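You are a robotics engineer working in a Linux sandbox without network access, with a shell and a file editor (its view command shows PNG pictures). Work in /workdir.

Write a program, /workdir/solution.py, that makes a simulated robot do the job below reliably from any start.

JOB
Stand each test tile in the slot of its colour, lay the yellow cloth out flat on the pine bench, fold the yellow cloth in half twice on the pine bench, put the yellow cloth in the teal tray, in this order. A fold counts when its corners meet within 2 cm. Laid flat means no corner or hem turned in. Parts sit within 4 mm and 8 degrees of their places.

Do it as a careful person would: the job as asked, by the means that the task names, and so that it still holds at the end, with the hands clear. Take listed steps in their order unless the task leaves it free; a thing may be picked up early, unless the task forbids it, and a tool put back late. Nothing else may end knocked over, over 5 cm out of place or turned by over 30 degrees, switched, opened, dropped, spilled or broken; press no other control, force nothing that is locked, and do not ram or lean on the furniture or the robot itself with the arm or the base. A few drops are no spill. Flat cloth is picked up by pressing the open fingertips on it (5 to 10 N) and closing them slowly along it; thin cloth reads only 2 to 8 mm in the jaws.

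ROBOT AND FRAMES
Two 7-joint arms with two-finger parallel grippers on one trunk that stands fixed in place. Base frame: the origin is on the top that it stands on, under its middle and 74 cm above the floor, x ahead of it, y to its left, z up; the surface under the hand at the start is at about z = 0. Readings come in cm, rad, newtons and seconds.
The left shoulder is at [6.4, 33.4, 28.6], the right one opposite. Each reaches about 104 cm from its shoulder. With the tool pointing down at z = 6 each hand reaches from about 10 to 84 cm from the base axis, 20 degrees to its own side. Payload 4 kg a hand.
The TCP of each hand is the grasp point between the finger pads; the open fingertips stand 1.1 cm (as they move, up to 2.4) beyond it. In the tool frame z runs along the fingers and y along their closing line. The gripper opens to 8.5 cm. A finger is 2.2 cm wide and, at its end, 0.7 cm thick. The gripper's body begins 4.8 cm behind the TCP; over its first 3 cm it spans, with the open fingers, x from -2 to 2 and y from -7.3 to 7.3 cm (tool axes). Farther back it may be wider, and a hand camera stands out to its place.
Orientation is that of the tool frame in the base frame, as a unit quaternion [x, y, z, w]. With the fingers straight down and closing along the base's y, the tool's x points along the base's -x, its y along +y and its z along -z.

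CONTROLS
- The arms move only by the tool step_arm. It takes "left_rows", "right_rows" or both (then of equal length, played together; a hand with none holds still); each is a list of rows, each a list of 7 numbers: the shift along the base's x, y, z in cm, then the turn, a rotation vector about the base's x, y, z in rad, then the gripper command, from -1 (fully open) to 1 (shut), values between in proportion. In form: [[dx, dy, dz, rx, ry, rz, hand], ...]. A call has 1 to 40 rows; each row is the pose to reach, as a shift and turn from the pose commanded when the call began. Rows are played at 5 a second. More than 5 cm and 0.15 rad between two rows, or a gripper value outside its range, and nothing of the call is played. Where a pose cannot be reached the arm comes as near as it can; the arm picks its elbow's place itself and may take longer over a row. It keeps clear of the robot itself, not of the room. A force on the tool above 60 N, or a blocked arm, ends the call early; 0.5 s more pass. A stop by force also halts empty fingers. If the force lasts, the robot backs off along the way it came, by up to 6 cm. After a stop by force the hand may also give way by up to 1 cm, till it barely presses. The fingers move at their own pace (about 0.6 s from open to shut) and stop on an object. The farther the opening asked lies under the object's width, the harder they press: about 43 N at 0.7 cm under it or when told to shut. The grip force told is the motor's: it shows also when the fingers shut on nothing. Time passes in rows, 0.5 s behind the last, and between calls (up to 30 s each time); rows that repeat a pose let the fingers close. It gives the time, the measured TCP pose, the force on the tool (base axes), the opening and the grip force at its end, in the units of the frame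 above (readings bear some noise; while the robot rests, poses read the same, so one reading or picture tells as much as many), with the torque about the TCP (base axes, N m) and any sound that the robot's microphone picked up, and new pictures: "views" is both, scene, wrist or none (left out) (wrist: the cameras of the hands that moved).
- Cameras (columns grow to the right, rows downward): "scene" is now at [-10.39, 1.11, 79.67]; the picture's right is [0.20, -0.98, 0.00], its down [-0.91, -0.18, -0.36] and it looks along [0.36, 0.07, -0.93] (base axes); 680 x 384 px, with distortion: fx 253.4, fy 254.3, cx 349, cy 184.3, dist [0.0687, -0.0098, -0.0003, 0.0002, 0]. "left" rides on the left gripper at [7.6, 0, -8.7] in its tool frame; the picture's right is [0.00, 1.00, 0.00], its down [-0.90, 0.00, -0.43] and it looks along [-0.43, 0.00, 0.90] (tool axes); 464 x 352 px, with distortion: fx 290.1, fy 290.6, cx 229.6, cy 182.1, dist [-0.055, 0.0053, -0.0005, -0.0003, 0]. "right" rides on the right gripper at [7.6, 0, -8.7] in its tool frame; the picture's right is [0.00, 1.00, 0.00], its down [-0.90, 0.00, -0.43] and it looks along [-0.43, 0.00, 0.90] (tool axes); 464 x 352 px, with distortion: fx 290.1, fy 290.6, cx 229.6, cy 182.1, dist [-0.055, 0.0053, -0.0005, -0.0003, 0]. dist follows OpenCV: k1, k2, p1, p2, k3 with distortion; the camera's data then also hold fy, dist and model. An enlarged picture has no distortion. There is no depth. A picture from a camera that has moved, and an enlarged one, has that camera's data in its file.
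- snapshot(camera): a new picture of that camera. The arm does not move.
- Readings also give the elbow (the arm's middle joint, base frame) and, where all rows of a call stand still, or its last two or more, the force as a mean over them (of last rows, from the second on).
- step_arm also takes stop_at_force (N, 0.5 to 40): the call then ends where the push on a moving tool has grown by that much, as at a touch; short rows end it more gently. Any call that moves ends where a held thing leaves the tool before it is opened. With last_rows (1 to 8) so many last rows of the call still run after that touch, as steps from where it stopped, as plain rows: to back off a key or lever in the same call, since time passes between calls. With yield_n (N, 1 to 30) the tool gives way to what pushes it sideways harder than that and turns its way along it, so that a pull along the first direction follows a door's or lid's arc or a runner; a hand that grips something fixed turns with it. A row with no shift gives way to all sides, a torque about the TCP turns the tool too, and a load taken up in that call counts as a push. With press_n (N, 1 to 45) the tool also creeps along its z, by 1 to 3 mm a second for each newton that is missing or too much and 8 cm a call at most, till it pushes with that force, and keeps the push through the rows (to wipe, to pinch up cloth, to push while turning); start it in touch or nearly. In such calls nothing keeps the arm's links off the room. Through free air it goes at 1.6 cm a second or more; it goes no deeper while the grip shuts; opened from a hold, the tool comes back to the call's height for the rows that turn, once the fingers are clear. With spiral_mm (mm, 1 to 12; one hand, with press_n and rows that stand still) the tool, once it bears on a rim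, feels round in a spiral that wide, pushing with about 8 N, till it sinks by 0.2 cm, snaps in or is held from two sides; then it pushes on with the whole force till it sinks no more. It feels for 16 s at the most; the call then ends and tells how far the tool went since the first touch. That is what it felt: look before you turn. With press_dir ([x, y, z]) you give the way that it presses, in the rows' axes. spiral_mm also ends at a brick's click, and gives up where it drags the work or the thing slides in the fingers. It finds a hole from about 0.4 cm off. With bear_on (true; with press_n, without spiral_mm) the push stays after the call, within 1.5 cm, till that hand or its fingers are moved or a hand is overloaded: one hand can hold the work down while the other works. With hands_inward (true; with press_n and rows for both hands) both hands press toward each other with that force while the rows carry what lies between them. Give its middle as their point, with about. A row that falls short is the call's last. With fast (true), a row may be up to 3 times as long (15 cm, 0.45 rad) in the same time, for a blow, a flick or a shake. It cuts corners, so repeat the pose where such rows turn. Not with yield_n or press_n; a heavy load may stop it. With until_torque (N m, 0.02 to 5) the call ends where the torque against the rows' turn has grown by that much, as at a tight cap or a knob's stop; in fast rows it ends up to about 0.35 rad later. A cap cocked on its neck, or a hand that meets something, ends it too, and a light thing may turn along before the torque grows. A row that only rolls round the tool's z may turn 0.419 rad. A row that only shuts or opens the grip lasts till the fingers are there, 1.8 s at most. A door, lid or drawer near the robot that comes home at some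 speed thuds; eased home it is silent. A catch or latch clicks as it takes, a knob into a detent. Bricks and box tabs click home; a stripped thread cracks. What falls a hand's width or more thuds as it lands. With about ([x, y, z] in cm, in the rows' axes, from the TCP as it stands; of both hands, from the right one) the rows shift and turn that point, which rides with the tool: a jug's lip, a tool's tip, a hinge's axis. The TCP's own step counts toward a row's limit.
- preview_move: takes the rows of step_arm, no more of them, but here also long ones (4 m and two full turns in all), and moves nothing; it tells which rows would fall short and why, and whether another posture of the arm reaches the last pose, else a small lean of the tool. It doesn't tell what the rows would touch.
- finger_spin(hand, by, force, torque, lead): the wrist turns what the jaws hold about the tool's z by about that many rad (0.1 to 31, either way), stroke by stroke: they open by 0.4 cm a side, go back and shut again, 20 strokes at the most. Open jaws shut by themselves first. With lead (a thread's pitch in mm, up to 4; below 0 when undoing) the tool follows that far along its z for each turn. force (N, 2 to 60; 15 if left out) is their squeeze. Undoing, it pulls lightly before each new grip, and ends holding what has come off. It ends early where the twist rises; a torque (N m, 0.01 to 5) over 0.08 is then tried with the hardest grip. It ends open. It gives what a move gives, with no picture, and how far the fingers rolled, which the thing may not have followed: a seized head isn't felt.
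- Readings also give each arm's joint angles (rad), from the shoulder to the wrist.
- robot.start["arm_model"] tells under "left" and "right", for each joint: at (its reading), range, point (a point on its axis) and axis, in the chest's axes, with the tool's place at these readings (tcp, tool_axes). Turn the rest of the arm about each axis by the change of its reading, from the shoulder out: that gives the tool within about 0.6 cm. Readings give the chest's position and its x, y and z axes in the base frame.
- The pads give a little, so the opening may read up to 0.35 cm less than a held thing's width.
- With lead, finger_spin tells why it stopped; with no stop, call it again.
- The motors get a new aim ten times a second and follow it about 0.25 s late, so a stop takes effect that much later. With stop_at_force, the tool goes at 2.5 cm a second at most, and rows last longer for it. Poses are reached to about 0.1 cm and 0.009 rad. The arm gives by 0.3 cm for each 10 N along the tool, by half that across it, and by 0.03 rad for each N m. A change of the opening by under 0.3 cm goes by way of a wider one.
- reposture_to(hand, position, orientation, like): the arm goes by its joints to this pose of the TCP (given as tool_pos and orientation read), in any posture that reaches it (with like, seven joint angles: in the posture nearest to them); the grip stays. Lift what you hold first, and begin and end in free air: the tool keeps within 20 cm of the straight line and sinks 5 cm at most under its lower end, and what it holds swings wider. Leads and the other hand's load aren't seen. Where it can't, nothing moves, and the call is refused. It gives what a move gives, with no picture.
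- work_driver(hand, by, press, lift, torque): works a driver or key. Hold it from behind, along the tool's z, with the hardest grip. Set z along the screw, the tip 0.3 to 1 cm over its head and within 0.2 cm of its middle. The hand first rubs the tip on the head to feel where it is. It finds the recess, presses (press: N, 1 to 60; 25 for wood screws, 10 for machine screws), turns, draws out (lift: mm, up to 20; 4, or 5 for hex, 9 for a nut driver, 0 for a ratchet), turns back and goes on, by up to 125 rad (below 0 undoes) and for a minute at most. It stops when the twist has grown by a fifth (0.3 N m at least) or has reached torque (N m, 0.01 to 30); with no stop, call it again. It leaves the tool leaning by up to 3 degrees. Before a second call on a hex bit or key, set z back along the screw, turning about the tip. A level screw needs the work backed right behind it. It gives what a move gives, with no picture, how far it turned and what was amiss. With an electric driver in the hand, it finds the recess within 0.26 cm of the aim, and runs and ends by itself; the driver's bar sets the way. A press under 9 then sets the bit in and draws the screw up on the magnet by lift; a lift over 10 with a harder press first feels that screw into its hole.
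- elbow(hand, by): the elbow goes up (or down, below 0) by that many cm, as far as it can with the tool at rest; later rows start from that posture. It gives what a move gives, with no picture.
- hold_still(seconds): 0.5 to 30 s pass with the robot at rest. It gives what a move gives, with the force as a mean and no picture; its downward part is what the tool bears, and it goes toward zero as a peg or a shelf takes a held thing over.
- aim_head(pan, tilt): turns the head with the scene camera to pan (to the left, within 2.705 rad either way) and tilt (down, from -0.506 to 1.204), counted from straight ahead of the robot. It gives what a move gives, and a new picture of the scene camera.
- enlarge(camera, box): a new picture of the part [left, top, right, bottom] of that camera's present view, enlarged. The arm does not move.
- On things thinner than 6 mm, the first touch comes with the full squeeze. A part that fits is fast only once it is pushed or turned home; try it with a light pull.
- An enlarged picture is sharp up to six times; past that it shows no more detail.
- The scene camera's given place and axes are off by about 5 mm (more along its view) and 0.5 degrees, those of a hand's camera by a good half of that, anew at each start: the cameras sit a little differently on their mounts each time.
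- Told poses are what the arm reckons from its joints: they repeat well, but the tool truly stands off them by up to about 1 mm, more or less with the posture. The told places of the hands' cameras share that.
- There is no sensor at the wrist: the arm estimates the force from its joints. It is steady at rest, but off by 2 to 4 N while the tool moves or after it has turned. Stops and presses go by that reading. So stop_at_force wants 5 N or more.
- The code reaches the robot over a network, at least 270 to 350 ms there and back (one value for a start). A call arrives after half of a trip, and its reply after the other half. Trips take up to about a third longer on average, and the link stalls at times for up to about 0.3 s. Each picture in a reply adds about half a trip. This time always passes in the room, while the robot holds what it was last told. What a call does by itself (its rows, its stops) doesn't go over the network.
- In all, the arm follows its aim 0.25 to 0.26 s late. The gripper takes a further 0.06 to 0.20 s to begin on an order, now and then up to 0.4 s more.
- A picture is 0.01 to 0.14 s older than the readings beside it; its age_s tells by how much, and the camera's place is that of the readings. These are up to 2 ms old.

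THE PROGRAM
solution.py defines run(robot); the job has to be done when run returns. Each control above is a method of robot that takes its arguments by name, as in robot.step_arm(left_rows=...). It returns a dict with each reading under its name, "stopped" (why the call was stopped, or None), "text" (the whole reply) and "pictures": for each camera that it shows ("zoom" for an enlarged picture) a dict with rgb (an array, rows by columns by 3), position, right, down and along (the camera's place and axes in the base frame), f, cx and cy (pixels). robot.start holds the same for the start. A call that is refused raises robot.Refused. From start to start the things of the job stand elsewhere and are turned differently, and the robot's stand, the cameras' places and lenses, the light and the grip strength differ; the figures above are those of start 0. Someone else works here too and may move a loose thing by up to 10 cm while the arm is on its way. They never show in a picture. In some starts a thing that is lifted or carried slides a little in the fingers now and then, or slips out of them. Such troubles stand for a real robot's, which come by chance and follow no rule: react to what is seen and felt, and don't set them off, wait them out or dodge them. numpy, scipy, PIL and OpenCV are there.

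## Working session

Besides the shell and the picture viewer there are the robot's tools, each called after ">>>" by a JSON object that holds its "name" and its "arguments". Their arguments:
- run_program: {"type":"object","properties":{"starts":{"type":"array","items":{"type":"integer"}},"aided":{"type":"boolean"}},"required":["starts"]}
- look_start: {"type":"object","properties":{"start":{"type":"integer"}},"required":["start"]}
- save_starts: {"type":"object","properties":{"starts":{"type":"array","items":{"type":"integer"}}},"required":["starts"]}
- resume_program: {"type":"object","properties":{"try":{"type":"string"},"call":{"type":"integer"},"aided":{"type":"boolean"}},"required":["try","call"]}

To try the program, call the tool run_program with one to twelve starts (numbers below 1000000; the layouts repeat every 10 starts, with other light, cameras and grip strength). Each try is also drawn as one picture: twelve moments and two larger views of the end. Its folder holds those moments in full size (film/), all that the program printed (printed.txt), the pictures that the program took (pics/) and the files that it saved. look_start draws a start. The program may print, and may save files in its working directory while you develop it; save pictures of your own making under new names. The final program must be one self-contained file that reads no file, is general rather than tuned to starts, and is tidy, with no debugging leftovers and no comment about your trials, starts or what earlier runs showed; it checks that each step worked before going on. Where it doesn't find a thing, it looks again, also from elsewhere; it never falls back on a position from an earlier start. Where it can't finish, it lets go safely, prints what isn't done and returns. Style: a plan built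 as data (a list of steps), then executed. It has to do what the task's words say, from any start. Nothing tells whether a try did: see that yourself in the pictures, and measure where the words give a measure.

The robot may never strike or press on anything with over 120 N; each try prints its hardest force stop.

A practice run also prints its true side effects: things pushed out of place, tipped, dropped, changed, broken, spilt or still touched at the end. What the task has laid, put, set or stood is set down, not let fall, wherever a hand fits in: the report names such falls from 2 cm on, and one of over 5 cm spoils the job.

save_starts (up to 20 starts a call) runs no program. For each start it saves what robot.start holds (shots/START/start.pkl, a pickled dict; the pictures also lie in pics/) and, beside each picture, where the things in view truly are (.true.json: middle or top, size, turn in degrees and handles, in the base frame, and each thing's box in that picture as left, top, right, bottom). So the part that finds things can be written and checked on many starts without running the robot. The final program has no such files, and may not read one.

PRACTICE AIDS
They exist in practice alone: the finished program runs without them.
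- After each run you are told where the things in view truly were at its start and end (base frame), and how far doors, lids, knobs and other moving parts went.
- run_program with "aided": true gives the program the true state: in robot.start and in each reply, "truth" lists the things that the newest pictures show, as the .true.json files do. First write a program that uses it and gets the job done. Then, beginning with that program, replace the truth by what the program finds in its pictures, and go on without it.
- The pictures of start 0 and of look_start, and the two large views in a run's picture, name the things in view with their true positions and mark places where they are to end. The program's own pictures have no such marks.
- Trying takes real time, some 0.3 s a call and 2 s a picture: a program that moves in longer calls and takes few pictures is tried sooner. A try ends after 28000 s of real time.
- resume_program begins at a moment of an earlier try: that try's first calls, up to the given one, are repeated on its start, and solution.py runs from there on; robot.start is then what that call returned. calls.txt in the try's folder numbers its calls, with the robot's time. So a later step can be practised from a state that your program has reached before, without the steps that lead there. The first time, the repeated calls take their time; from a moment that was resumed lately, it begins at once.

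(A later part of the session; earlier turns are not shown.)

```bash
cd /workdir; cat src/10_motion.py src/65_fold.py src/70_plan.py
```

```text
"""Stand the test tiles in their slots, then spread, fold and stow the yellow cloth.

Lengths are in cm and angles in rad, in the base frame. A pose is the vector
[x, y, z, yaw, lean x, lean y, opening]: the place of the shut fingertips, the turn of the hand
about the vertical (0 with its camera toward -x), the way the wrist leans from above the
fingertips, and the opening of the fingers.
"""
import itertools

import cv2
import numpy as np
from scipy.ndimage import gaussian_filter1d, map_coordinates
from scipy.optimize import least_squares
from scipy.spatial.distance import cdist
from scipy.spatial.transform import Rotation

PI = np.pi
HANDS = ('left', 'right')
OTHER = {'left': 'right', 'right': 'left'}
OUTWARD = {'left': np.array([0, 1.0]), 'right': np.array([0, -1.0])}
SHOULDER = {'left': np.array([6.4, 33.4, 28.6]), 'right': np.array([6.4, -33.4, 28.6])}
UPPER_ARM, FOREARM, WRIST_TO_TIP, TCP_TO_TIP, OPEN = 42.1, 31.4, 33.4, 2.4, 8.5
DOWN = Rotation.from_quat([0, 1, 0, 0])
TRAVEL_Z, GIVE_PER_NEWTON = 17.0, 0.03
# Balls that fill a hand: x, y, z from the fingertips in the tool's axes, and the radius.
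HAND_BALLS = np.array([[0, 0, -2, 2], [0, 5, -8, 2.5], [0, -5, -8, 2.5], [7.6, 0, -11, 3],
                       [0, 0, -12, 4], [0, 0, -19, 5], [0, 0, -26, 5.2], [0, 0, -33, 5.5]])


class Trouble(Exception):
    """A step cannot be finished."""


class Askew(Trouble):
    """The cloth has lost its shape and has to be spread again."""


# ---------------------------------------------------------------- geometry

def length(v):
    return float(np.linalg.norm(v))


def unit(v):
    return np.asarray(v, float) / (length(v) + 1e-12)


def heading(v):
    return float(np.arctan2(v[1], v[0]))


def toward(angle):
    return np.array([np.cos(angle), np.sin(angle)])


def across(v):
    return np.array([-v[1], v[0]])


def wrap(angle, period=2 * PI):
    return (angle + period / 2) % period - period / 2


def pose(xy, z, yaw=PI, lean=(0, 0), gap=0.0):
    return np.array([xy[0], xy[1], z, yaw, lean[0], lean[1], gap], float)


def altered(p, xy=None, z=None, yaw=None, lean=None, gap=None):
    p = p.copy()
    for where, value in ((slice(0, 2), xy), (2, z), (3, yaw), (slice(4, 6), lean), (6, gap)):
        if value is not None:
            p[where] = value
    return p


def rotation(p):
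    return Rotation.from_rotvec([-p[5], p[4], 0]) * Rotation.from_rotvec([0, 0, p[3]]) * DOWN


def tcp(p):
    return p[:3] - rotation(p).apply([0, 0, TCP_TO_TIP])


def tip_shortfall(gap):
    """How far open fingertips end short of shut ones."""
    return float(np.interp(gap, [0, 2, 3.5, 5, 6.5, 8.5], [0, 0, 0.1, 0.3, 0.6, 1.3]))


def easy_yaw(hand, xy):
    """The yaw at which the last joint is in the middle of its range."""
    return heading(np.asarray(xy)[:2] - SHOULDER[hand][:2]) + PI


def reach_strain(hand, p):
    """Zero where the wrist is well in reach and the elbow does not swing out behind the robot."""
    wrist = p[:3] - rotation(p).apply([0, 0, WRIST_TO_TIP]) - SHOULDER[hand]
    d = length(wrist)
    bend = np.arccos(np.clip((UPPER_ARM ** 2 + d * d - FOREARM ** 2) / (2 * UPPER_ARM * d), -1, 1))
    return max(0, 27 - d) + max(0, d - 70) + 30 * max(0, np.arcsin(wrist[2] / d) + bend - 1.8)


def strain(hand, p):
    return reach_strain(hand, p) + 30 * max(0, abs(p[3] - easy_yaw(hand, p)) - 2.7)


def eased(hand, p, axis=None, most=0.7):
    """The pose with the least extra lean along the axis that brings it into easy reach."""
    if axis is None:
        axis = unit(p[:2] - SHOULDER[hand][:2])
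    leans = sorted(np.arange(-most, most + 0.01, 0.05), key=abs)
    best = p
    for lean in leans:
        if reach_strain(hand, best) == 0:
            break
        best = min(best, altered(p, lean=p[4:6] + axis * lean), key=lambda q: reach_strain(hand, q))
    return best


def upright_posture(hand, p):
    """Rough joint angles for a pose, with the elbow above the line from shoulder to wrist."""
    wrist, mirror = p[:3] - rotation(p).apply([0, 0, WRIST_TO_TIP]) - SHOULDER[hand], -OUTWARD[hand][1]
    return [mirror * heading(wrist), 0.3, 0, 1.6, 0, 1.3, mirror * (p[3] - easy_yaw(hand, p))]


def arm_points(hand, p):
    """Points along the upper arm and forearm, with the elbow up, and along the hand."""
    shoulder, along = SHOULDER[hand], rotation(p).apply([0, 0, 1])
    wrist = p[:3] - WRIST_TO_TIP * along
    d, line = length(wrist - shoulder), unit(wrist - shoulder)
    on = np.clip((UPPER_ARM ** 2 + d * d - FOREARM ** 2) / (2 * d), 0, UPPER_ARM)
    elbow = shoulder + on * line + np.sqrt(UPPER_ARM ** 2 - on ** 2) * unit([0, 0, 1] - line * line[2])
    return (np.vstack([np.linspace(shoulder, elbow, 10), np.linspace(elbow, wrist, 10)]),
            np.linspace(wrist, p[:3] - 10 * along, 8))


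def crowding(left, right):
    """Zero where the two hands, and the arms behind them, keep well clear of each other."""
    balls = [p[:3] + rotation(p).apply(HAND_BALLS[:, :3]) for p in (left, right)]
    hands = (cdist(*balls) - HAND_BALLS[:, 3, None] - HAND_BALLS[None, :, 3]).min()
    (arm, hand), (other_arm, other_hand) = arm_points('left', left), arm_points('right', right)
    arms = min(cdist(arm, np.vstack([other_arm, other_hand])).min(), cdist(hand, other_arm).min())
    return 2 * max(0, 0.8 - hands) + max(0, 17.5 - arms)


def look_pose(xy, height, yaw=PI, tilt=0.3):
    """The pose whose camera, at this height, has the spot in the part clear of the fingers."""
    p = pose((0, 0), 0, yaw, toward(yaw) * tilt, OPEN)
    camera, ray = rotation(p).apply([[7.6, 0, -8.7 - TCP_TO_TIP], [-0.26, 0, 0.97]])
    p[:3] = np.array([xy[0], xy[1], 0]) + ray / ray[2] * height - camera
    return p


# ---------------------------------------------------------------- motion

class Rig:
    """The robot, moved by poses."""

    def __init__(self, robot):
        self.robot, self.state, self.aim = robot, dict(robot.start), {}
        self.camera_error = np.zeros(6)
        for hand, sign in (('left', -1), ('right', 1)):
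            yaw = easy_yaw(hand, self.state[hand + '_tool_pos'])
            yaw += sign * self.state[hand + '_joint angles'][6]
            self.aim[hand] = pose((0, 0), 0, yaw, gap=self.gap(hand) if self.gap(hand) > 1 else 0)
            self.aim[hand] = self.measured(hand)

    def gap(self, hand):
        return self.state[hand + '_finger_gap']

    def measured(self, hand):
        turn = Rotation.from_quat(self.state[hand + '_orientation'])
        up, aim = turn.apply([0, 0, -1]), self.aim[hand]
        lean = unit(up[:2]) * np.arccos(np.clip(up[2], -1, 1))
        yaw = (Rotation.from_rotvec([lean[1], -lean[0], 0]) * turn * DOWN.inv()).as_rotvec()[2]
        tip = np.array(self.state[hand + '_tool_pos']) - TCP_TO_TIP * up
        return pose(tip, tip[2], aim[3] + wrap(yaw - aim[3]), lean, aim[6])

    def call(self, control, **arguments):
        reply = getattr(self.robot, control)(**arguments)
        self.state.update({'pictures': {}, **reply})
        return reply

    def rows(self, hand, track):
        back, origin = rotation(self.aim[hand]).inv(), tcp(self.aim[hand])
        return [np.r_[tcp(p) - origin, (rotation(p) * back).as_rotvec(),
                      np.clip(1 - 2 * p[6] / OPEN, -1, 1)].tolist() for p in track]

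    def play(self, tracks, **options):
        """Play one call of poses for each hand; tell whether it ran to its end."""
        rows = {hand + '_rows': self.rows(hand, track) for hand, track in tracks.items()}
        reply = self.call('step_arm', **rows, **options)
        complete = not reply['stopped']
        for hand, track in tracks.items():
            self.aim[hand] = track[-1]
            self.aim[hand] = self.measured(hand)
            miss = self.aim[hand] - track[-1]
            if 'press_n' in options:
                self.aim[hand][2] -= GIVE_PER_NEWTON * options['press_n']
            elif length(miss[:3]) > 1 or length(miss[3:6]) > 0.1:
                complete = False
        return complete

    def press(self, tracks, force, **options):
        """Play the poses while the fingertips bear down, allowing for what the hands read in free air."""
        idle = max(self.state[hand + '_wrist_force'][2] for hand in tracks)
        return self.play(tracks, press_n=force + float(np.clip(idle, -2, 7)), **options)

    def tracks(self, ways, step, turn=0.135):
        ways = {hand: [self.aim[hand], *np.atleast_2d(way)] for hand, way in ways.items()}
        tracks = {hand: [] for hand in ways}
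        for i in range(max(map(len, ways.values())) - 1):
            legs = {hand: (way[min(i, len(way) - 1)], way[min(i + 1, len(way) - 1)])
                    for hand, way in ways.items()}
            count = int(np.ceil(max(max(length(b[:3] - a[:3]) / step, length(b[3:6] - a[3:6]) / turn, 1)
                                    for a, b in legs.values())))
            for hand, (a, b) in legs.items():
                tracks[hand] += [a + (b - a) * (j + 1) / count for j in range(count)]
        return tracks

    def move(self, ways, step=4.4, hold=0, views='none', despite_loss=False, **options):
        """Take the hands together through their poses; tell whether they arrived."""
        tracks = {hand: track + track[-1:] * hold for hand, track in self.tracks(ways, step).items()}
        count = total = len(next(iter(tracks.values())))
        while count > 40 or any(length(p[3:6] - self.aim[hand][3:6]) > 2.9
                                for hand, track in tracks.items() for p in track[:count]):
            count -= 1
        complete = self.play({hand: track[:count] for hand, track in tracks.items()},
                             views=views if count == total else 'none', **options)
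        if despite_loss and 'left the tool' in (self.state['stopped'] or ''):
            count = min(total - 1, 1 + min(range(count), key=lambda i: sum(
                length(track[i][:3] - self.aim[hand][:3]) for hand, track in tracks.items())))
        elif count == total or not complete:
            return complete
        return self.move({hand: track[count:] for hand, track in tracks.items()}, 4.5, 0, views, despite_loss, **options)

    def reaches(self, ways):
        """Whether the arms could follow these poses without falling short or meeting."""
        rows = {hand + '_rows': self.rows(hand, track[:40]) for hand, track in self.tracks(ways, 25, 0.9).items()}
        try:
            return 'short' not in self.call('preview_move', **rows)['text']
        except self.robot.Refused:
            return False

    def travel(self, goals, **options):
        """Go up, over the things on the bench and down to the goals."""
        ways, parting = {}, 4.0 * (crowding(*(altered(self.aim[hand], z=TRAVEL_Z) for hand in HANDS)) > 0)
        for hand, goal in goals.items():
            now = self.aim[hand]
            if length(goal[:2] - now[:2]) < 4 and abs(goal[3] - now[3]) < 0.5:
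                ways[hand] = [now, now, goal]
            else:
                ways[hand] = [altered(now, xy=now[:2] + parting * OUTWARD[hand], z=max(now[2], TRAVEL_Z)),
                              eased(hand, altered(goal, z=TRAVEL_Z)) if goal[2] < TRAVEL_Z else goal, goal]
        if len(ways) > 1:
            staggered = [{hand: [up, over if hand == first else up, over, goal] for hand, (up, over, goal) in ways.items()}
                         for first in HANDS]
            ways = min([ways, *staggered], key=self.closeness)
        return self.move(ways, **options)

    def closeness(self, ways):
        """How crowded the hands get on these ways."""
        tracks = self.tracks(ways, 5, 0.4)
        return round(max(map(crowding, tracks['left'], tracks['right'])), 1)

    def unwind(self, hand, p):
        """Go to a pose in free air by the joints, if the upper arm leans back or has swung aside."""
        joints, like = self.state[hand + '_joint angles'], upright_posture(hand, p)
        if joints[1] < 0.15 or abs(joints[0] - like[0]) > 0.6:
            try:
                self.call('reposture_to', hand=hand, position=tcp(p).tolist(),
                          orientation=rotation(p).as_quat().tolist(), like=like)
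            except self.robot.Refused:
                return
            self.aim[hand] = altered(p, gap=self.aim[hand][6])
            self.aim[hand] = self.measured(hand)

    def part(self):
        """Take the hands away from each other, one after the other."""
        for hand in HANDS:
            now = self.aim[hand]
            away = altered(now, xy=now[:2] + 8 * OUTWARD[hand], z=max(now[2], TRAVEL_Z - 4))
            self.move({hand: eased(hand, away)})

    def picture(self, camera):
        """The picture that came with the last call, or else a new one."""
        if camera not in (self.state.get('pictures') or {}):
            self.call('snapshot', camera=camera)
        picture = dict(self.state['pictures'][camera])
        picture['position'] = np.array(picture['position'], float)
        if camera in HANDS:
            picture['gap'] = self.gap(camera)
        return corrected(picture, self.camera_error) if camera == 'right' else picture

    def look(self, spot, height, yaws=None, also=None):
        """A picture of the spot from the right hand, while the left hand goes to also."""
        now = self.aim['right'][3]
        views = [look_pose(spot, height, yaw, tilt) for yaw in yaws or np.arange(2, 7) * PI / 4
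                 for tilt in np.arange(0.3, -0.35, -0.1)]
        view = min(views, key=lambda p: strain('right', p) + 0.3 * abs(p[3] - now)
                   - 3 * p[4:6] @ toward(p[3]))
        goals = {'right': eased('right', view)}
        if also is not None:
            goals['left'] = also
        if any(length(goal - self.aim[hand]) > 0.4 for hand, goal in goals.items()):
            if not self.travel(goals, hold=2, views='wrist'):
                self.part()
                self.travel(goals, hold=2, views='wrist')
        return self.picture('right')


# ---------------------------------------------------------------- folding and stowing

FOLD1_WAY, AHEAD = toward(np.radians(50)), np.array([1.0, 0])
PACKET_X, RUNWAY, SCOOP_GAP, SCOOP_DEPTH = 27.0, 18.0, 3.0, 2.4
# The half that lands on top takes the inner way round the crease, so it is given this much less.
FIRST_ALLOWANCE, SECOND_ALLOWANCE = 0.4, {'left': 0.57, 'right': 0.4}
WHOLE, STRIP, PACKET = np.array([SIDE, SIDE]), np.array([SIDE / 2, SIDE]), np.array([SIDE / 2, SIDE / 2])


def release(rig, hands, way):
    """Open the fingers while they move on, so that the held ridge drops forward."""
    now = {hand: rig.aim[hand] for hand in hands}
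    rig.move({hand: [altered(p, xy=p[:2] + way * on, z=p[2] + up, gap=4.5)
                     for on, up in ((0.1, 0), (0.4, 0), (0.8, 0.1), (1.5, 0.5), (2.5, 5))] for hand, p in now.items()})


def lay_by_crease(rig, end, way, drop):
    """Lift a held crease until the cloth hangs by drop, then drag it down along way to the poses end.

    The hems meet the bench at a shallow slope, so that both of them trail."""
    def station(back, z):
        lean = AHEAD * np.interp(end['right'][0] - way[0] * back, [15, 33], [0.6, 0])
        return {hand: altered(p, xy=p[:2] - way * back, z=z, lean=p[4:6] + lean) for hand, p in end.items()}

    held = {hand: rig.aim[hand] for hand in HANDS}
    lifting = [{hand: altered(p, z=drop * 0.7) for hand, p in held.items()}, *swing(held, station(RUNWAY, 0), [drop + 3.5] * 4)]
    laying = [station(RUNWAY - on, z) for on, z in ((0, drop + 0.9), (3, drop + 0.1), (7, drop - 1.5), (9.5, drop - 3.5),
                                                    (RUNWAY - 1.5, 2), (RUNWAY, 1))]
    arrived = carry(rig, lifting, step=2.5) and carry(rig, laying, step=1.3) and holds(rig, HANDS)
    release(rig, HANDS, way)
    return arrived


def turned(grips, turn, middle, z):
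    """The shut grips, turned together about their middle and put with it at a new place."""
    centre, matrix = np.mean([p[:2] for p in grips.values()], 0), np.c_[toward(turn), across(toward(turn))]
    return {hand: altered(p, middle + matrix @ (p[:2] - centre), z, p[3] + turn, matrix @ p[4:6], 0)
            for hand, p in grips.items()}


def first_crease(job, cloth):
    """Grips at the middles of the side hems; the strip is laid aslant, where both arms reach across it."""
    shape, side = Quadrangle(cloth), across(cloth.rectangle()[1])
    ends = {'left': shape.edge(side)[0], 'right': shape.edge(-side)[0]}
    side = unit(ends['left'] - ends['right'])
    grips = {hand: eased(hand, pose(ends[hand] - sign * side * 1.9 + across(side) * FIRST_ALLOWANCE, 0, heading(side), gap=4.5), side, 0.3)
             for sign, hand in zip((1, -1), HANDS)}
    return grips, -across(side), FOLD1_WAY, job.place + [0, 3]


def second_crease(job, cloth):
    """Grips across the strip; the hand at its open side stands upright to gather both layers."""
    hem, side = Quadrangle(cloth).edge(-FOLD1_WAY)
    spots = {hand: hem + side * depth + across(side) * SECOND_ALLOWANCE[hand]
             for hand, depth in zip(HANDS, (cloth.rectangle()[2].min() - 1.9, 2.3))}
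    grips = {'left': pose(spots['left'], 0, heading(side) + PI, side * 0.35, 5.0),
             'right': pose(spots['right'], 0, heading(side), gap=5.0)}
    return grips, -across(side), AHEAD, np.array([max(PACKET_X, job.tray_home[0] - 20), job.tray_home[1] + 1])


def has_shape(cloth, sizes):
    spare = np.sort(cloth.rectangle()[2]) - sizes
    return spare.max() < 1.3 and spare.min() > -2.2 and Quadrangle(cloth).bluntness < 2


def expect(cloth, sizes):
    if not has_shape(cloth, sizes):
        raise Askew('the cloth does not lie square')
    return cloth


def fold(job, crease, before, after):
    """Fold the cloth in half by lifting its middle line and laying it down again."""
    for attempt in range(5):
        cloth = expect(job.find('cloth'), before)
        grips, axis, way, place = crease(job, cloth)
        if take(job, cloth, grips, 1.0 + 0.3 * attempt, 9, 10):
            ridge = grips['right'][6] / 2
            end = turned(grips, wrap(heading(way) - heading(axis)), place + way * (SIDE / 4 - ridge), 1.0)
            job.last_seen['cloth'] = place
            if not lay_by_crease(job.rig, end, way, SIDE / 2 - ridge):
                raise Askew('the cloth slipped while it was folded')
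            return expect(job.find('cloth'), after)
    raise Askew('the fingers do not get hold of the cloth')


def draw_into_tray(rig, goal, way, turn):
    """Raise the held edge, draw the cloth in over the near rim and set it down at the far one."""
    held = {hand: rig.aim[hand] for hand in HANDS}
    end = turned(held, turn, goal + way * (SIDE / 4 - SCOOP_DEPTH), 1.6)
    stations = [{hand: altered(held[hand] + share * (end[hand] - held[hand]), z=z) for hand in HANDS}
                for share, z in ((0.03, 3.5), (0.12, 6), (0.5, 7), (0.8, 5), (1, 2.6), (1, 1.6))]
    arrived = carry(rig, stations, step=1.3) and holds(rig, HANDS)
    opened = {hand: altered(rig.aim[hand], gap=2.4) for hand in HANDS}
    rig.move({hand: [p, p, p, altered(p, xy=p[:2] + 0.5 * way, z=3), altered(p, xy=p[:2] + 2 * way, z=HOVER_Z)]
              for hand, p in opened.items()})
    return arrived


def stow(job):
    """Take the folded cloth by its last crease and draw it into the tray."""
    for attempt in range(4):
        goal, way, _ = job.find('tray').rectangle()
        cloth = expect(job.find('cloth'), PACKET)
        if ((goal - cloth.outline) @ way).min() < TRAY_HALF + FINGER_ROOM - 0.7:
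            raise Askew('there is no room for a finger between the cloth and the tray')
        middle, axis, sizes = cloth.rectangle()
        side, crease, half = across(axis), middle + axis * (sizes[0] / 2 - SCOOP_DEPTH + SCOOP_GAP / 2), sizes[1] / 2
        grips = {'left': pose(crease + side * (half - 2), STOW_Z + 0.25, heading(side) + PI, side * 0.3 + axis * 0.2, SCOOP_GAP),
                 'right': pose(crease - side * (half - 2), STOW_Z, heading(side), axis * 0.2 - side * 0.05, SCOOP_GAP)}
        if not job.hover(grips, cloth, 1.8 + 0.4 * attempt):
            continue
        if not scoop(job.rig, grips, axis):
            job.let_go(HANDS)
            continue
        job.last_seen['cloth'] = goal
        if not draw_into_tray(job.rig, goal, way, heading(way) - heading(axis)):
            raise Askew('the cloth slipped on its way to the tray')
        cloth = expect(job.find('cloth'), PACKET)
        goal, way, _ = Patch(cloth.picture, 'teal', goal, TRAY_RIM_Z).rectangle()
        if np.abs((cloth.outline - goal) @ np.c_[way, across(way)]).max() > TRAY_HALF:
            raise Askew('the cloth does not lie within the tray')
        return
    raise Askew('the fingers do not get hold of the folded cloth')


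# ---------------------------------------------------------------- the plan

MAKE_ROOM, SPREAD = 'free the cloth from the tray', 'lay the cloth out flat'
# Each step: what it does, its action and arguments, and the step to go back to if the cloth ends askew.
PLAN = [
    ('find the rest', find_rest, (), None),
    *((f'stand the {colour} tile in its slot', place_tile, (colour,), None) for colour in TILE_COLOURS),
    (MAKE_ROOM, clear_tray, (), None),
    ('slide the tray aside', make_room, (), None),
    (SPREAD, spread_cloth, (), None),
    ('fold the cloth in half', fold, (first_crease, WHOLE, STRIP), SPREAD),
    ('fold the cloth in half again', fold, (second_crease, STRIP, PACKET), SPREAD),
    ('slide the tray back', return_tray, (), None),
    ('put the cloth in the tray', stow, (), MAKE_ROOM),
]
MOST_SETBACKS = 5


def withdraw(job):
    """Open the hands and take them up and apart."""
    job.let_go(HANDS)
    job.rig.part()


def run(robot):
    job, names, index, setbacks = Job(robot), [step[0] for step in PLAN], 0, 0
    while index < len(PLAN):
        name, action, arguments, back_to = PLAN[index]
        try:
            action(job, *arguments)
            index += 1
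        except (Trouble, robot.Refused) as trouble:
            print(f'Could not {name}: {trouble}.')
            setbacks += 1
            if not isinstance(trouble, Askew) or setbacks > MOST_SETBACKS:
                break
            index = names.index(back_to)
    withdraw(job)
    print('Not done: ' + '; '.join(names[index:]) + '.' if index < len(PLAN) else 'The job is done.')
```

```bash
cd /workdir; cat src/50_job.py src/60_cloth.py
```

```text
# ---------------------------------------------------------------- the bench

WORK_X, SURVEY_HEIGHT, HOVER_Z = 41.0, 54, 8.0
TRAY_HALF, TRAY_RIM_Z, LANE, FINGER_ROOM = 9.5, 2.5, 40, 4.0
THINGS = {'cloth': ('yellow', 0.2, 60), 'tray': ('teal', TRAY_RIM_Z, 120)}


class Job:
    """The robot and what it has learnt about the bench."""

    def __init__(self, robot):
        self.rig = Rig(robot)
        scene = self.rig.picture('scene')
        self.last_seen = {thing: glimpse(scene, colour, z) for thing, (colour, z, _) in THINGS.items()}
        self.tile_hints = [spot for colour in ('red', 'green') if (spot := glimpse(scene, colour, REST_Z)) is not None]
        self.rest = self.tiles_at = self.place = self.tray_home = None

    def aside(self, hand, y):
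        """A pose in which the hand leaves the bench round y to the other one."""
        side = OUTWARD[hand][1]
        p = pose([WORK_X + 2, side * max(side * y + 32, 12)], 22, self.rig.aim[hand][3], gap=4)
        easy = easy_yaw(hand, p)
        return eased(hand, altered(p, yaw=np.clip(p[3], easy - 1.6, easy + 1.6)))

    def find(self, thing, yaws=None):
        """Look at a thing from above, and along the bench if it is not where it was last seen."""
        colour, z, least = THINGS[thing]
        spots = [self.last_seen[thing]] * (self.last_seen[thing] is not None)
        spots += [np.array([WORK_X - 5, y]) for y in (-25, 5, -55)]
        for spot in spots:
            for height in (SURVEY_HEIGHT, SURVEY_HEIGHT, SURVEY_HEIGHT + 6):
                spot = np.array([np.clip(spot[0], 34, 46), spot[1]])
                picture = self.rig.look(spot, height, yaws, self.aside('left', spot[1]))
                patch = Patch(picture, colour, spot, z)
                if patch.area < least:
                    break
                spot = self.last_seen[thing] = patch.middle
                if patch.whole:
                    return patch
        raise Trouble(f'the {thing} is not to be seen')

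    def hover(self, grips, patch, slack):
        """Bring the hands over their grips; tell whether the thing still lies as it was seen."""
        goals = {hand: altered(grip, z=HOVER_Z + patch.z) for hand, grip in grips.items()}
        for hand in set(HANDS) - set(grips):
            goals[hand] = self.aside(hand, grips[OTHER[hand]][1])
        self.rig.unwind('right', eased('right', altered(goals['right'], z=TRAVEL_Z + 5)))
        return (self.rig.travel(goals, hold=1, views='wrist')
                and all(patch.unmoved(self.rig.picture(hand), slack) for hand in grips))

    def hindrance(self, p):
        """Zero where a low hand keeps off the things to the left of the free lane and off the tray's rim."""
        if self.place is None:
            return 0.0
        balls, radii = p[:3] + rotation(p).apply(HAND_BALLS[:, :3]), HAND_BALLS[:, 3]
        overhang = (balls[:, 1] + radii - self.place[1] - LANE / 2)[balls[:, 2] - radii < 12].max(initial=0)
        fingers = p[:2] + np.outer([1, -1], across(toward(p[3])) * (p[6] / 2 + 0.5))
        off_rim = np.abs(np.abs(fingers - self.last_seen['tray']).max(1) - TRAY_HALF).min()
        return 0.3 * overhang + 15 * max(0, 2.2 - off_rim) * (p[2] < TRAY_RIM_Z)

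    def let_go(self, hands, gap=4.0):
        aims = {hand: altered(self.rig.aim[hand], gap=max(gap, self.rig.aim[hand][6])) for hand in hands}
        self.rig.move({hand: [p, p, p, altered(p, z=max(p[2], HOVER_Z + 2))] for hand, p in aims.items()},
                      despite_loss=True)


def slide_tray(job, tray, goal):
    """Take the tray by its rim and slide it until its middle is at the goal."""
    rig = job.rig
    for _ in range(4):
        middle, axis, _ = tray.rectangle()
        if length(goal - middle) < 1:
            return
        grip = pose(middle - across(axis) * (TRAY_HALF - 0.2), 1.0, heading(axis) + PI, gap=3.4)
        if job.hover({'right': grip}, tray, 2.0) and rig.move({'right': grip}, step=2.5):
            rig.move({'right': altered(grip, gap=0)}, hold=2)
            if rig.gap('right') > 0.1:
                end = altered(grip, xy=grip[:2] + goal - middle, gap=0)
                arrived = rig.move({'right': end}, step=2.2)
                job.last_seen['tray'] = middle + rig.aim['right'][:2] - grip[:2]
                if arrived and rig.gap('right') > 0.1:
                    return job.let_go(['right'], 2.5)
        job.let_go(['right'], 2.5)
        tray = job.find('tray')
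    raise Trouble('the tray does not slide')


def make_room(job):
    """Slide the tray to the right until the cloth has room beside it."""
    tray = job.find('tray', [PI])
    home = tray.rectangle()[0]
    others = Patch(tray.picture, 'blue', tray.origin + tray.HALF, 1.0)
    taken = cv2.morphologyEx(np.uint8(others.raw & others.seen), cv2.MORPH_OPEN, disc(4))
    taken[cv2.dilate(tray.mask, disc(12)) > 0] = 0
    taken = others.origin + np.argwhere(taken)[:, ::-1] * others.CELL
    taken = taken[np.abs(taken[:, 0] - WORK_X) < SIDE / 2]
    if job.rest is not None:
        taken = np.vstack([taken, job.rest.footprint(2.5)])
    high = taken[taken[:, 1] > home[1], 1].min(initial=home[1] + LANE - TRAY_HALF)
    low = taken[taken[:, 1] < home[1], 1].max(initial=-np.inf)
    parked = min(home[1], max(high - LANE - TRAY_HALF, low + TRAY_HALF + 1.5))
    job.place, job.tray_home = np.array([WORK_X, (high + parked + TRAY_HALF) / 2]), home
    slide_tray(job, tray, np.array([home[0], parked]))


def return_tray(job):
    """Slide the tray back to its place, in line with the folded cloth and a finger's room beyond it."""
    packet = job.find('cloth')
    goal = np.array([packet.outline[:, 0].max() + FINGER_ROOM + 1 + TRAY_HALF, packet.middle[1]])
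    slide_tray(job, job.find('tray'), np.clip(goal, job.tray_home - [1, 2.5], job.tray_home + [3.3, 2.5]))


# ---------------------------------------------------------------- spreading the cloth

PINCH_GAP, RELEASE_Z, HEAP_X, MOST_ROUNDS = 4.0, 2.5, 25.0, 45
LAY_X = {1: (18.0, 50.5), -1: (55.0, 23.0)}
TUG_WHEN_OPEN = (0.74, 0.74, 0.88, 0.88, 0.94, 0.94)


def holds(rig, hands):
    return all(rig.gap(hand) > 0.1 for hand in hands)


def pinch(job, grips, force, steps, shifts=None):
    """Press the open fingertips on the cloth, close them along it and raise the ridge a little."""
    rig, shifts = job.rig, shifts or {hand: np.zeros(2) for hand in grips}
    low = {hand: altered(p, z=p[2] + 0.6 - tip_shortfall(p[6]) + length(p[4:6])) for hand, p in grips.items()}
    if not rig.move(low, step=2.5):
        return False
    shares = np.r_[np.zeros(5), np.linspace(0, 1, steps + 1)]
    rig.press({hand: [altered(p, xy=p[:2] + shifts[hand] * share, gap=p[6] * (1 - share)) for share in shares]
               for hand, p in low.items()}, force)
    rig.move({hand: [altered(rig.aim[hand], z=rig.aim[hand][2] + rise, gap=0) for rise in (0.05, 0.1, 0.15, 0.8, 2.2)]
              for hand in grips}, despite_loss=True)
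    return holds(rig, grips)


def unpinch(job, grips):
    """Undo a pinch: press the fingertips on the cloth again and open them along it."""
    rig = job.rig
    if rig.move({hand: altered(rig.aim[hand], z=0.6 + length(rig.aim[hand][4:6])) for hand in grips}, step=1.5, despite_loss=True):
        rig.press({hand: [altered(rig.aim[hand], gap=(p[6] + 1) * share) for share in np.r_[np.zeros(4), np.linspace(0, 1, 8)]]
                   for hand, p in grips.items()}, 8)
    job.let_go(grips)


def scoop(rig, grips, outward):
    """Close the outer fingers on a folded edge and rise with it, so that it stands up in the jaws."""
    def stage(p, closed, rise):
        return altered(p, xy=p[:2] - outward * p[6] * closed / 2, z=p[2] + rise, gap=p[6] * (1 - closed))

    if not rig.move(grips, step=2.5):
        return False
    path = ((0.11, 0), (0.22, 0), (0.33, 0.05), (0.44, 0.25), (0.55, 0.6), (0.66, 0.9), (0.77, 0.9), (0.77, 0.9),
            (0.77, 0.5), (0.77, 0.2), (0.88, 0.2), (1, 0.2), (1, 0.2))
    rig.move({hand: [stage(p, *step) for step in path] for hand, p in grips.items()}, despite_loss=True)
    return holds(rig, grips)


def take(job, patch, grips, slack, *pinching):
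    """Hover over the grips and, if the cloth still lies there, pinch it; tell whether the hands hold it."""
    if not job.hover(grips, patch, slack):
        return False
    if pinch(job, grips, *pinching):
        return True
    unpinch(job, grips)
    return False


def ways_through(stations):
    return {hand: [eased(hand, station[hand]) for station in stations] for hand in stations[0]}


def carry(rig, stations, step=4.0, **options):
    """Move the holding hands through stations, each a pose for every one of them."""
    return rig.move(ways_through(stations), step=step, despite_loss=True, **options)


def swing(start, end, heights):
    """Stations that turn and shift a pair of hands together from start to end."""
    (a, b), (c, d) = ([poses[hand][:2] for hand in HANDS] for poses in (start, end))
    stations = []
    for share, z in zip(np.linspace(0, 1, len(heights)), heights):
        half = toward(heading(a - b) + share * wrap(heading(c - d) - heading(a - b))) / 2
        half *= length(a - b) + share * (length(c - d) - length(a - b))
        middle = (a + b + share * (c + d - a - b)) / 2
        stations.append({hand: altered(start[hand] + share * (end[hand] - start[hand]), middle + side * half, z)
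                         for side, hand in zip((1, -1), HANDS)})
    return stations


def set_down(rig, hands, way, outward):
    """Lower the held ridges to the bench and open the fingers outward, so that no corner turns under."""
    rig.move({hand: altered(rig.aim[hand], xy=rig.aim[hand][:2] + way, z=0.4 + length(rig.aim[hand][4:6]))
              for hand in hands}, step=1.0, despite_loss=True)
    ways = {}
    for hand in hands:
        now, closing = rig.aim[hand], across(toward(rig.aim[hand][3]))
        shift = 2.7 * closing * np.sign(closing @ outward[hand])
        ways[hand] = [altered(now, xy=now[:2] + shift * share, z=now[2] + up, gap=5.5 * share)
                      for share, up in ((0.25, 0), (0.5, 0), (0.75, 0), (1, 0), (1, 0), (1, 0), (1, 4))]
    rig.move(ways)


def grip_options(hand, xy, closing, gap, lean=(0, 0)):
    """Poses that close along a direction, as (cost, pose); they lean across that direction only."""
    options, side = [], across(closing)
    for half_turns in range(-3, 4):
        p = pose(xy, 0, heading(side) + half_turns * PI, side * (side @ lean), gap)
        if abs(p[3] - easy_yaw(hand, xy)) < PI:
            p = eased(hand, p, side, 0.4)
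            options.append((strain(hand, p) + 2 * length(p[4:6]), p))
    return options


def footing(cloth, spot, closing):
    """The place nearest to the spot at which both fingertips stand on the cloth, or None."""
    places = spot + np.mgrid[-6:6:0.2, -6:6:0.2].reshape(2, -1).T
    tips = [closing * side * PINCH_GAP / 2 + across(closing) * end * 0.8 for side in (1, -1) for end in (1, -1)]
    places = places[np.all([cloth.depth(places + tip) > 0.85 for tip in tips], 0)]
    return places[np.linalg.norm(places - spot, axis=1).argmin()] if len(places) else None


def grips_near(job, cloth, hand, spot, closings, lean=(0, 0)):
    """Grips of a hand near a spot of the cloth, as (cost, pose)."""
    return [(cost + 0.5 * length(place - spot) + job.hindrance(p) + 0.15 * abs(p[3] - job.rig.aim[hand][3]), p)
            for closing in closings if (place := footing(cloth, spot, closing)) is not None
            for cost, p in grip_options(hand, place, closing, PINCH_GAP, lean)]


def splay(span):
    """How far two hands lean apart to hold this near together."""
    return np.interp(span, [9, 14], [0.22, 0])


class Hold:
    """A grip of both hands on the cloth, and the way along x in which they lay it out."""

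    def __init__(self, job, cloth, grips, taut):
        left, right = (grips[hand][:2] for hand in HANDS)
        self.grips, self.taut, self.line, self.span = grips, taut, unit(left - right), length(left - right)
        self.turn, self.y = wrap(PI / 2 - heading(self.line)), job.place[1]
        self.way = 1 if (cloth.middle - right) @ across(self.line) > -1.5 else -1
        self.hang = SIDE if taut and self.span > 21 else SIDE + 4.5

    def shifts(self):
        """How the hands move while they close, so that they do not pull against each other."""
        return {hand: -side * self.line * abs(across(toward(self.grips[hand][3])) @ self.line) * PINCH_GAP / 2
                for side, hand in zip((1, -1), HANDS)}

    def laying(self, span):
        """The stations from the cloth hanging to its lying on the bench."""
        return [{hand: pose([np.interp(share, [0, 1], LAY_X[self.way]), self.y] + OUTWARD[hand] * span / 2, z,
                            grip[3] + self.turn, [self.way * lean, 0] + OUTWARD[hand] * splay(span))
                 for hand, grip in self.grips.items()}
                for share, z, lean in ((0, self.hang, 0.45), (0.45, self.hang / 2 + 1, 0.35),
                                       (0.9, RELEASE_Z + 0.5, 0.05), (1, RELEASE_Z, 0))]

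    def lifting(self, held, span):
        return swing(held, self.laying(span)[0], (9, 18, self.hang - 4, self.hang))

    def feasible(self, rig):
        above = [{hand: altered(p, z=max(p[2], TRAVEL_Z)) for hand, p in poses.items()} for poses in (rig.aim, self.grips)]
        rest = ways_through(self.lifting(self.grips, self.span) + self.laying(self.span)[1:])
        return rig.reaches({hand: [above[0][hand], above[1][hand], altered(self.grips[hand], z=1), *rest[hand]] for hand in HANDS})


def holds_at(job, cloth, marks, taut):
    """The holds at two landmarks that suit the arms, easiest first."""
    found = []
    for left, right in (marks, marks[::-1]):
        line, span = unit(left.at - right.at), length(left.at - right.at) - 4
        turn = wrap(PI / 2 - heading(line))
        if abs(turn) > 2:
            continue
        choices = []
        for side, hand, mark in zip((1, -1), HANDS, (left, right)):
            closings = [mark.forward, mark.backward] + ([line, across(line)] if mark.trueness < 0.6 else [])
            choices.append([])
            for cost, p in grips_near(job, cloth, hand, mark.at, closings, side * line * splay(span)):
                end = pose(job.place + OUTWARD[hand] * (span if taut else SIDE + 4) / 2, RELEASE_Z, p[3] + turn)
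                cost += strain(hand, eased(hand, end)) + job.hindrance(end) + 3 * abs(toward(p[3]) @ line) * mark.trueness
                choices[-1].append((cost, p))
        for (left_cost, left_grip), (right_cost, right_grip) in itertools.product(*choices):
            hold = Hold(job, cloth, {'left': left_grip, 'right': right_grip}, taut)
            cost = left_cost + right_cost + 0.5 * abs(turn)
            if cost < 14:
                found.append((cost + crowding(left_grip, right_grip) + crowding(*hold.laying(hold.span)[-1].values()), hold))
    return [hold for cost, hold in sorted(found, key=lambda hold: hold[0]) if cost < 14]


def plan_hold(job, cloth, doubtful):
    """The most promising hold that the arms can reach, or None."""
    for merit, straight, *marks in pairs_of(cloth, doubtful)[:8]:
        for hold in holds_at(job, cloth, marks, straight > 0.6)[:2] if merit > 0.8 else []:
            if hold.feasible(job.rig):
                return hold
    return None


def lay_by_hold(rig, hold):
    """Lift the cloth, draw it taut between the hands and lay it down by dragging it along x."""
    held = {hand: rig.aim[hand] for hand in HANDS}
    span = length(held['left'][:2] - held['right'][:2])
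    if carry(rig, hold.lifting(held, span)) and not hold.taut and holds(rig, HANDS):
        span = max(span, SIDE + 5)
        if not carry(rig, hold.laying(span)[:1], step=0.3, stop_at_force=6):
            span = abs(rig.aim['left'][1] - rig.aim['right'][1]) - 0.8
    carry(rig, hold.laying(span), step=2.6)
    way = np.array([hold.way, 0])
    set_down(rig, HANDS, way, {hand: way + OUTWARD[hand] for hand in HANDS})


def plan_point(job, cloth, spot, closings):
    """The easiest grip of the right hand near a spot, or else in the middle of the cloth."""
    options = (grips_near(job, cloth, 'right', spot, closings)
               or grips_near(job, cloth, 'right', cloth.deepest(), [toward(angle) for angle in np.arange(4) * PI / 4]))
    if not options:
        raise Trouble('there is no place on the cloth for the fingertips')
    return {'right': min(options, key=lambda option: option[0] + 0.5 * abs(option[1][3] - PI))[1]}


def lay_by_point(job, y):
    """Let the cloth hang from the right hand and drag it out along y, so that a corner trails."""
    rig, held = job.rig, job.rig.aim['right']
    stations = [{'right': pose((HEAP_X, y + on), z, held[3], (0.4 * lean, -lean))}
                for on, z, lean in ((10, 32, 0.3), (23, 38, 0.45), (3, 19, 0.3), (-13, RELEASE_Z + 0.5, 0), (-16, RELEASE_Z, 0))]
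    rig.move({'left': job.aside('left', y + 15)})
    carry(rig, [{'right': altered(held, z=18)}] + stations[:2])
    carry(rig, stations[2:], step=2.8)
    set_down(rig, ['right'], OUTWARD['right'], OUTWARD)
    job.last_seen['cloth'] = np.array([HEAP_X, y])


def clear_tray(job):
    """Where the cloth reaches to the tray, lift that part over the rim and lay the cloth aside."""
    for _ in range(5):
        cloth = job.find('cloth')
        tray = Patch(cloth.picture, 'teal', cloth.middle, TRAY_RIM_Z / 2)
        if tray.area < 30 or (apart := cdist(cloth.outline, tray.outline).min(1)).min() > 2:
            return
        tip = cloth.outline[apart.argmin()]
        away = unit(cloth.middle - tip)
        grips = plan_point(job, cloth, tip + 4.2 * away, [across(away)])
        if take(job, cloth, grips, 2.0, 9, 7):
            carry(job.rig, [{'right': altered(grips['right'], xy=tip + away * on, z=z, gap=0)}
                            for on, z in ((2, 3.5), (-1, 6), (-1.5, 12), (4, 14))], step=1.8)
            lay_by_point(job, cloth.middle[1] + 2)
    raise Trouble('the cloth does not come clear of the tray')


def tug(job, cloth, way):
    """Press on the two corners that face this way along x and draw the cloth smooth by them."""
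    rig, (middle, axis, sizes) = job.rig, cloth.rectangle()
    inner = cloth.origin + np.argwhere(cloth.depths > 1.5)[:, ::-1] * cloth.CELL
    spots = {hand: inner[(inner @ (way * axis + side * across(axis))).argmax()] for side, hand in zip((1, -1), HANDS)}
    reach = np.clip(way * (WORK_X - 3 - middle[0]) + 3, 3, 8)
    tips, ends = {}, {}
    for side, hand in zip((1, -1), HANDS):
        end = middle + way * axis * (sizes[0] / 2 - 1.5 + reach) + side * across(axis) * (SIDE / 2 - 1.1)
        tips[hand] = eased(hand, pose(spots[hand], 0, PI))
        ends[hand] = eased(hand, altered(tips[hand], xy=end))
    if job.hover(tips, cloth, 1.0) and rig.move({hand: altered(p, z=0.6 + length(p[4:6])) for hand, p in tips.items()}, step=2.5):
        shares = np.r_[np.zeros(5), np.linspace(0, 1, int(reach / 0.7) + 3), 1]
        rig.press({hand: [altered(p + share * (ends[hand] - p), z=rig.aim[hand][2]) for share in shares]
                   for hand, p in tips.items()}, 7, press_dir=[0, 0, -1])
    rig.move({hand: altered(rig.aim[hand], z=HOVER_Z) for hand in HANDS})


def untuck(job, cloth):
    """Stand up the edge at a corner that is turned under, swing that corner out and stroke it flat.

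    Gives the side along x on which it lies."""
    rig, (edge, outward) = job.rig, tucked_corner(cloth)
    _, hand, grip = min(((cost + strain(hand, altered(p, lean=p[4:6] - 0.6 * outward)) + job.hindrance(p)
                          - 0.1 * (edge - cloth.middle) @ OUTWARD[hand], hand, p)
                         for hand in HANDS for cost, p in grip_options(hand, edge - 0.8 * outward, outward, 3.0)),
                        key=lambda option: option[0])
    floor = length(grip[4:6])

    def station(out, z, lean=0.0, gap=0.0):
        return altered(grip, edge + out * outward, floor + z, lean=grip[4:6] + lean * outward, gap=gap)

    if job.hover({hand: grip}, cloth, 1.0) and scoop(rig, {hand: altered(grip, z=floor + 0.1)}, outward):
        rig.move({hand: [station(-2.3, 2.2), station(-2.3, 2.2, -0.6), station(-3, 1, -0.6), station(-4, 0.6, -0.6),
                         station(-4.3, 0.4)]}, step=0.9, despite_loss=True)
        rig.press({hand: [station(gap - 4.3, 0.4, gap=gap) for gap in np.r_[np.zeros(4), np.linspace(0, 5.5, 8), 5.5]]}, 8)
    job.let_go([hand])
    return 1 if edge[0] > cloth.middle[0] else -1


def spread_cloth(job):
    """Lay the cloth out by the best hold that shows and tug it smooth, until it lies flat."""
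    doubtful, areas, tugs, way = [], [], 2, 1
    for attempt in range(MOST_ROUNDS):
        cloth = job.find('cloth')
        if lies_flat(cloth, 0.01 * attempt):
            return
        opened = cloth.area / SIDE ** 2
        if tugs < len(TUG_WHEN_OPEN) and opened > TUG_WHEN_OPEN[tugs]:
            if tugs in (2, 4) and Quadrangle(cloth).bluntness > 1.8:
                way = untuck(job, cloth)
            else:
                tug(job, cloth, way)
                way = -way
            tugs += 1
            continue
        areas.append(opened)
        stuck = len(areas) > 4 and max(areas[-4:]) < min(0.6, areas[-5] + 0.03)
        hold = None if stuck else plan_hold(job, cloth, doubtful)
        if hold:
            grips = hold.grips
        else:
            corner = max(corners_of(cloth), key=lambda mark: mark.trueness - sum(length(mark.at - spot) < 6 for spot in doubtful))
            grips, areas = plan_point(job, cloth, corner.at, [corner.forward, corner.backward]), []
        if not take(job, cloth, grips, 1.5 if opened > 0.6 else 3.0, 8, 6, hold and hold.shifts()):
            doubtful += [grip[:2] for grip in grips.values()]
            continue
        if hold:
            lay_by_hold(job.rig, hold)
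            job.last_seen['cloth'], tugs, way = job.place + [4 * hold.way - 3, 0], 0, hold.way
        else:
            lay_by_point(job, job.place[1])
        doubtful = [job.rig.aim[hand][:2] for hand in grips]
    raise Trouble('the cloth does not come to lie flat')
```

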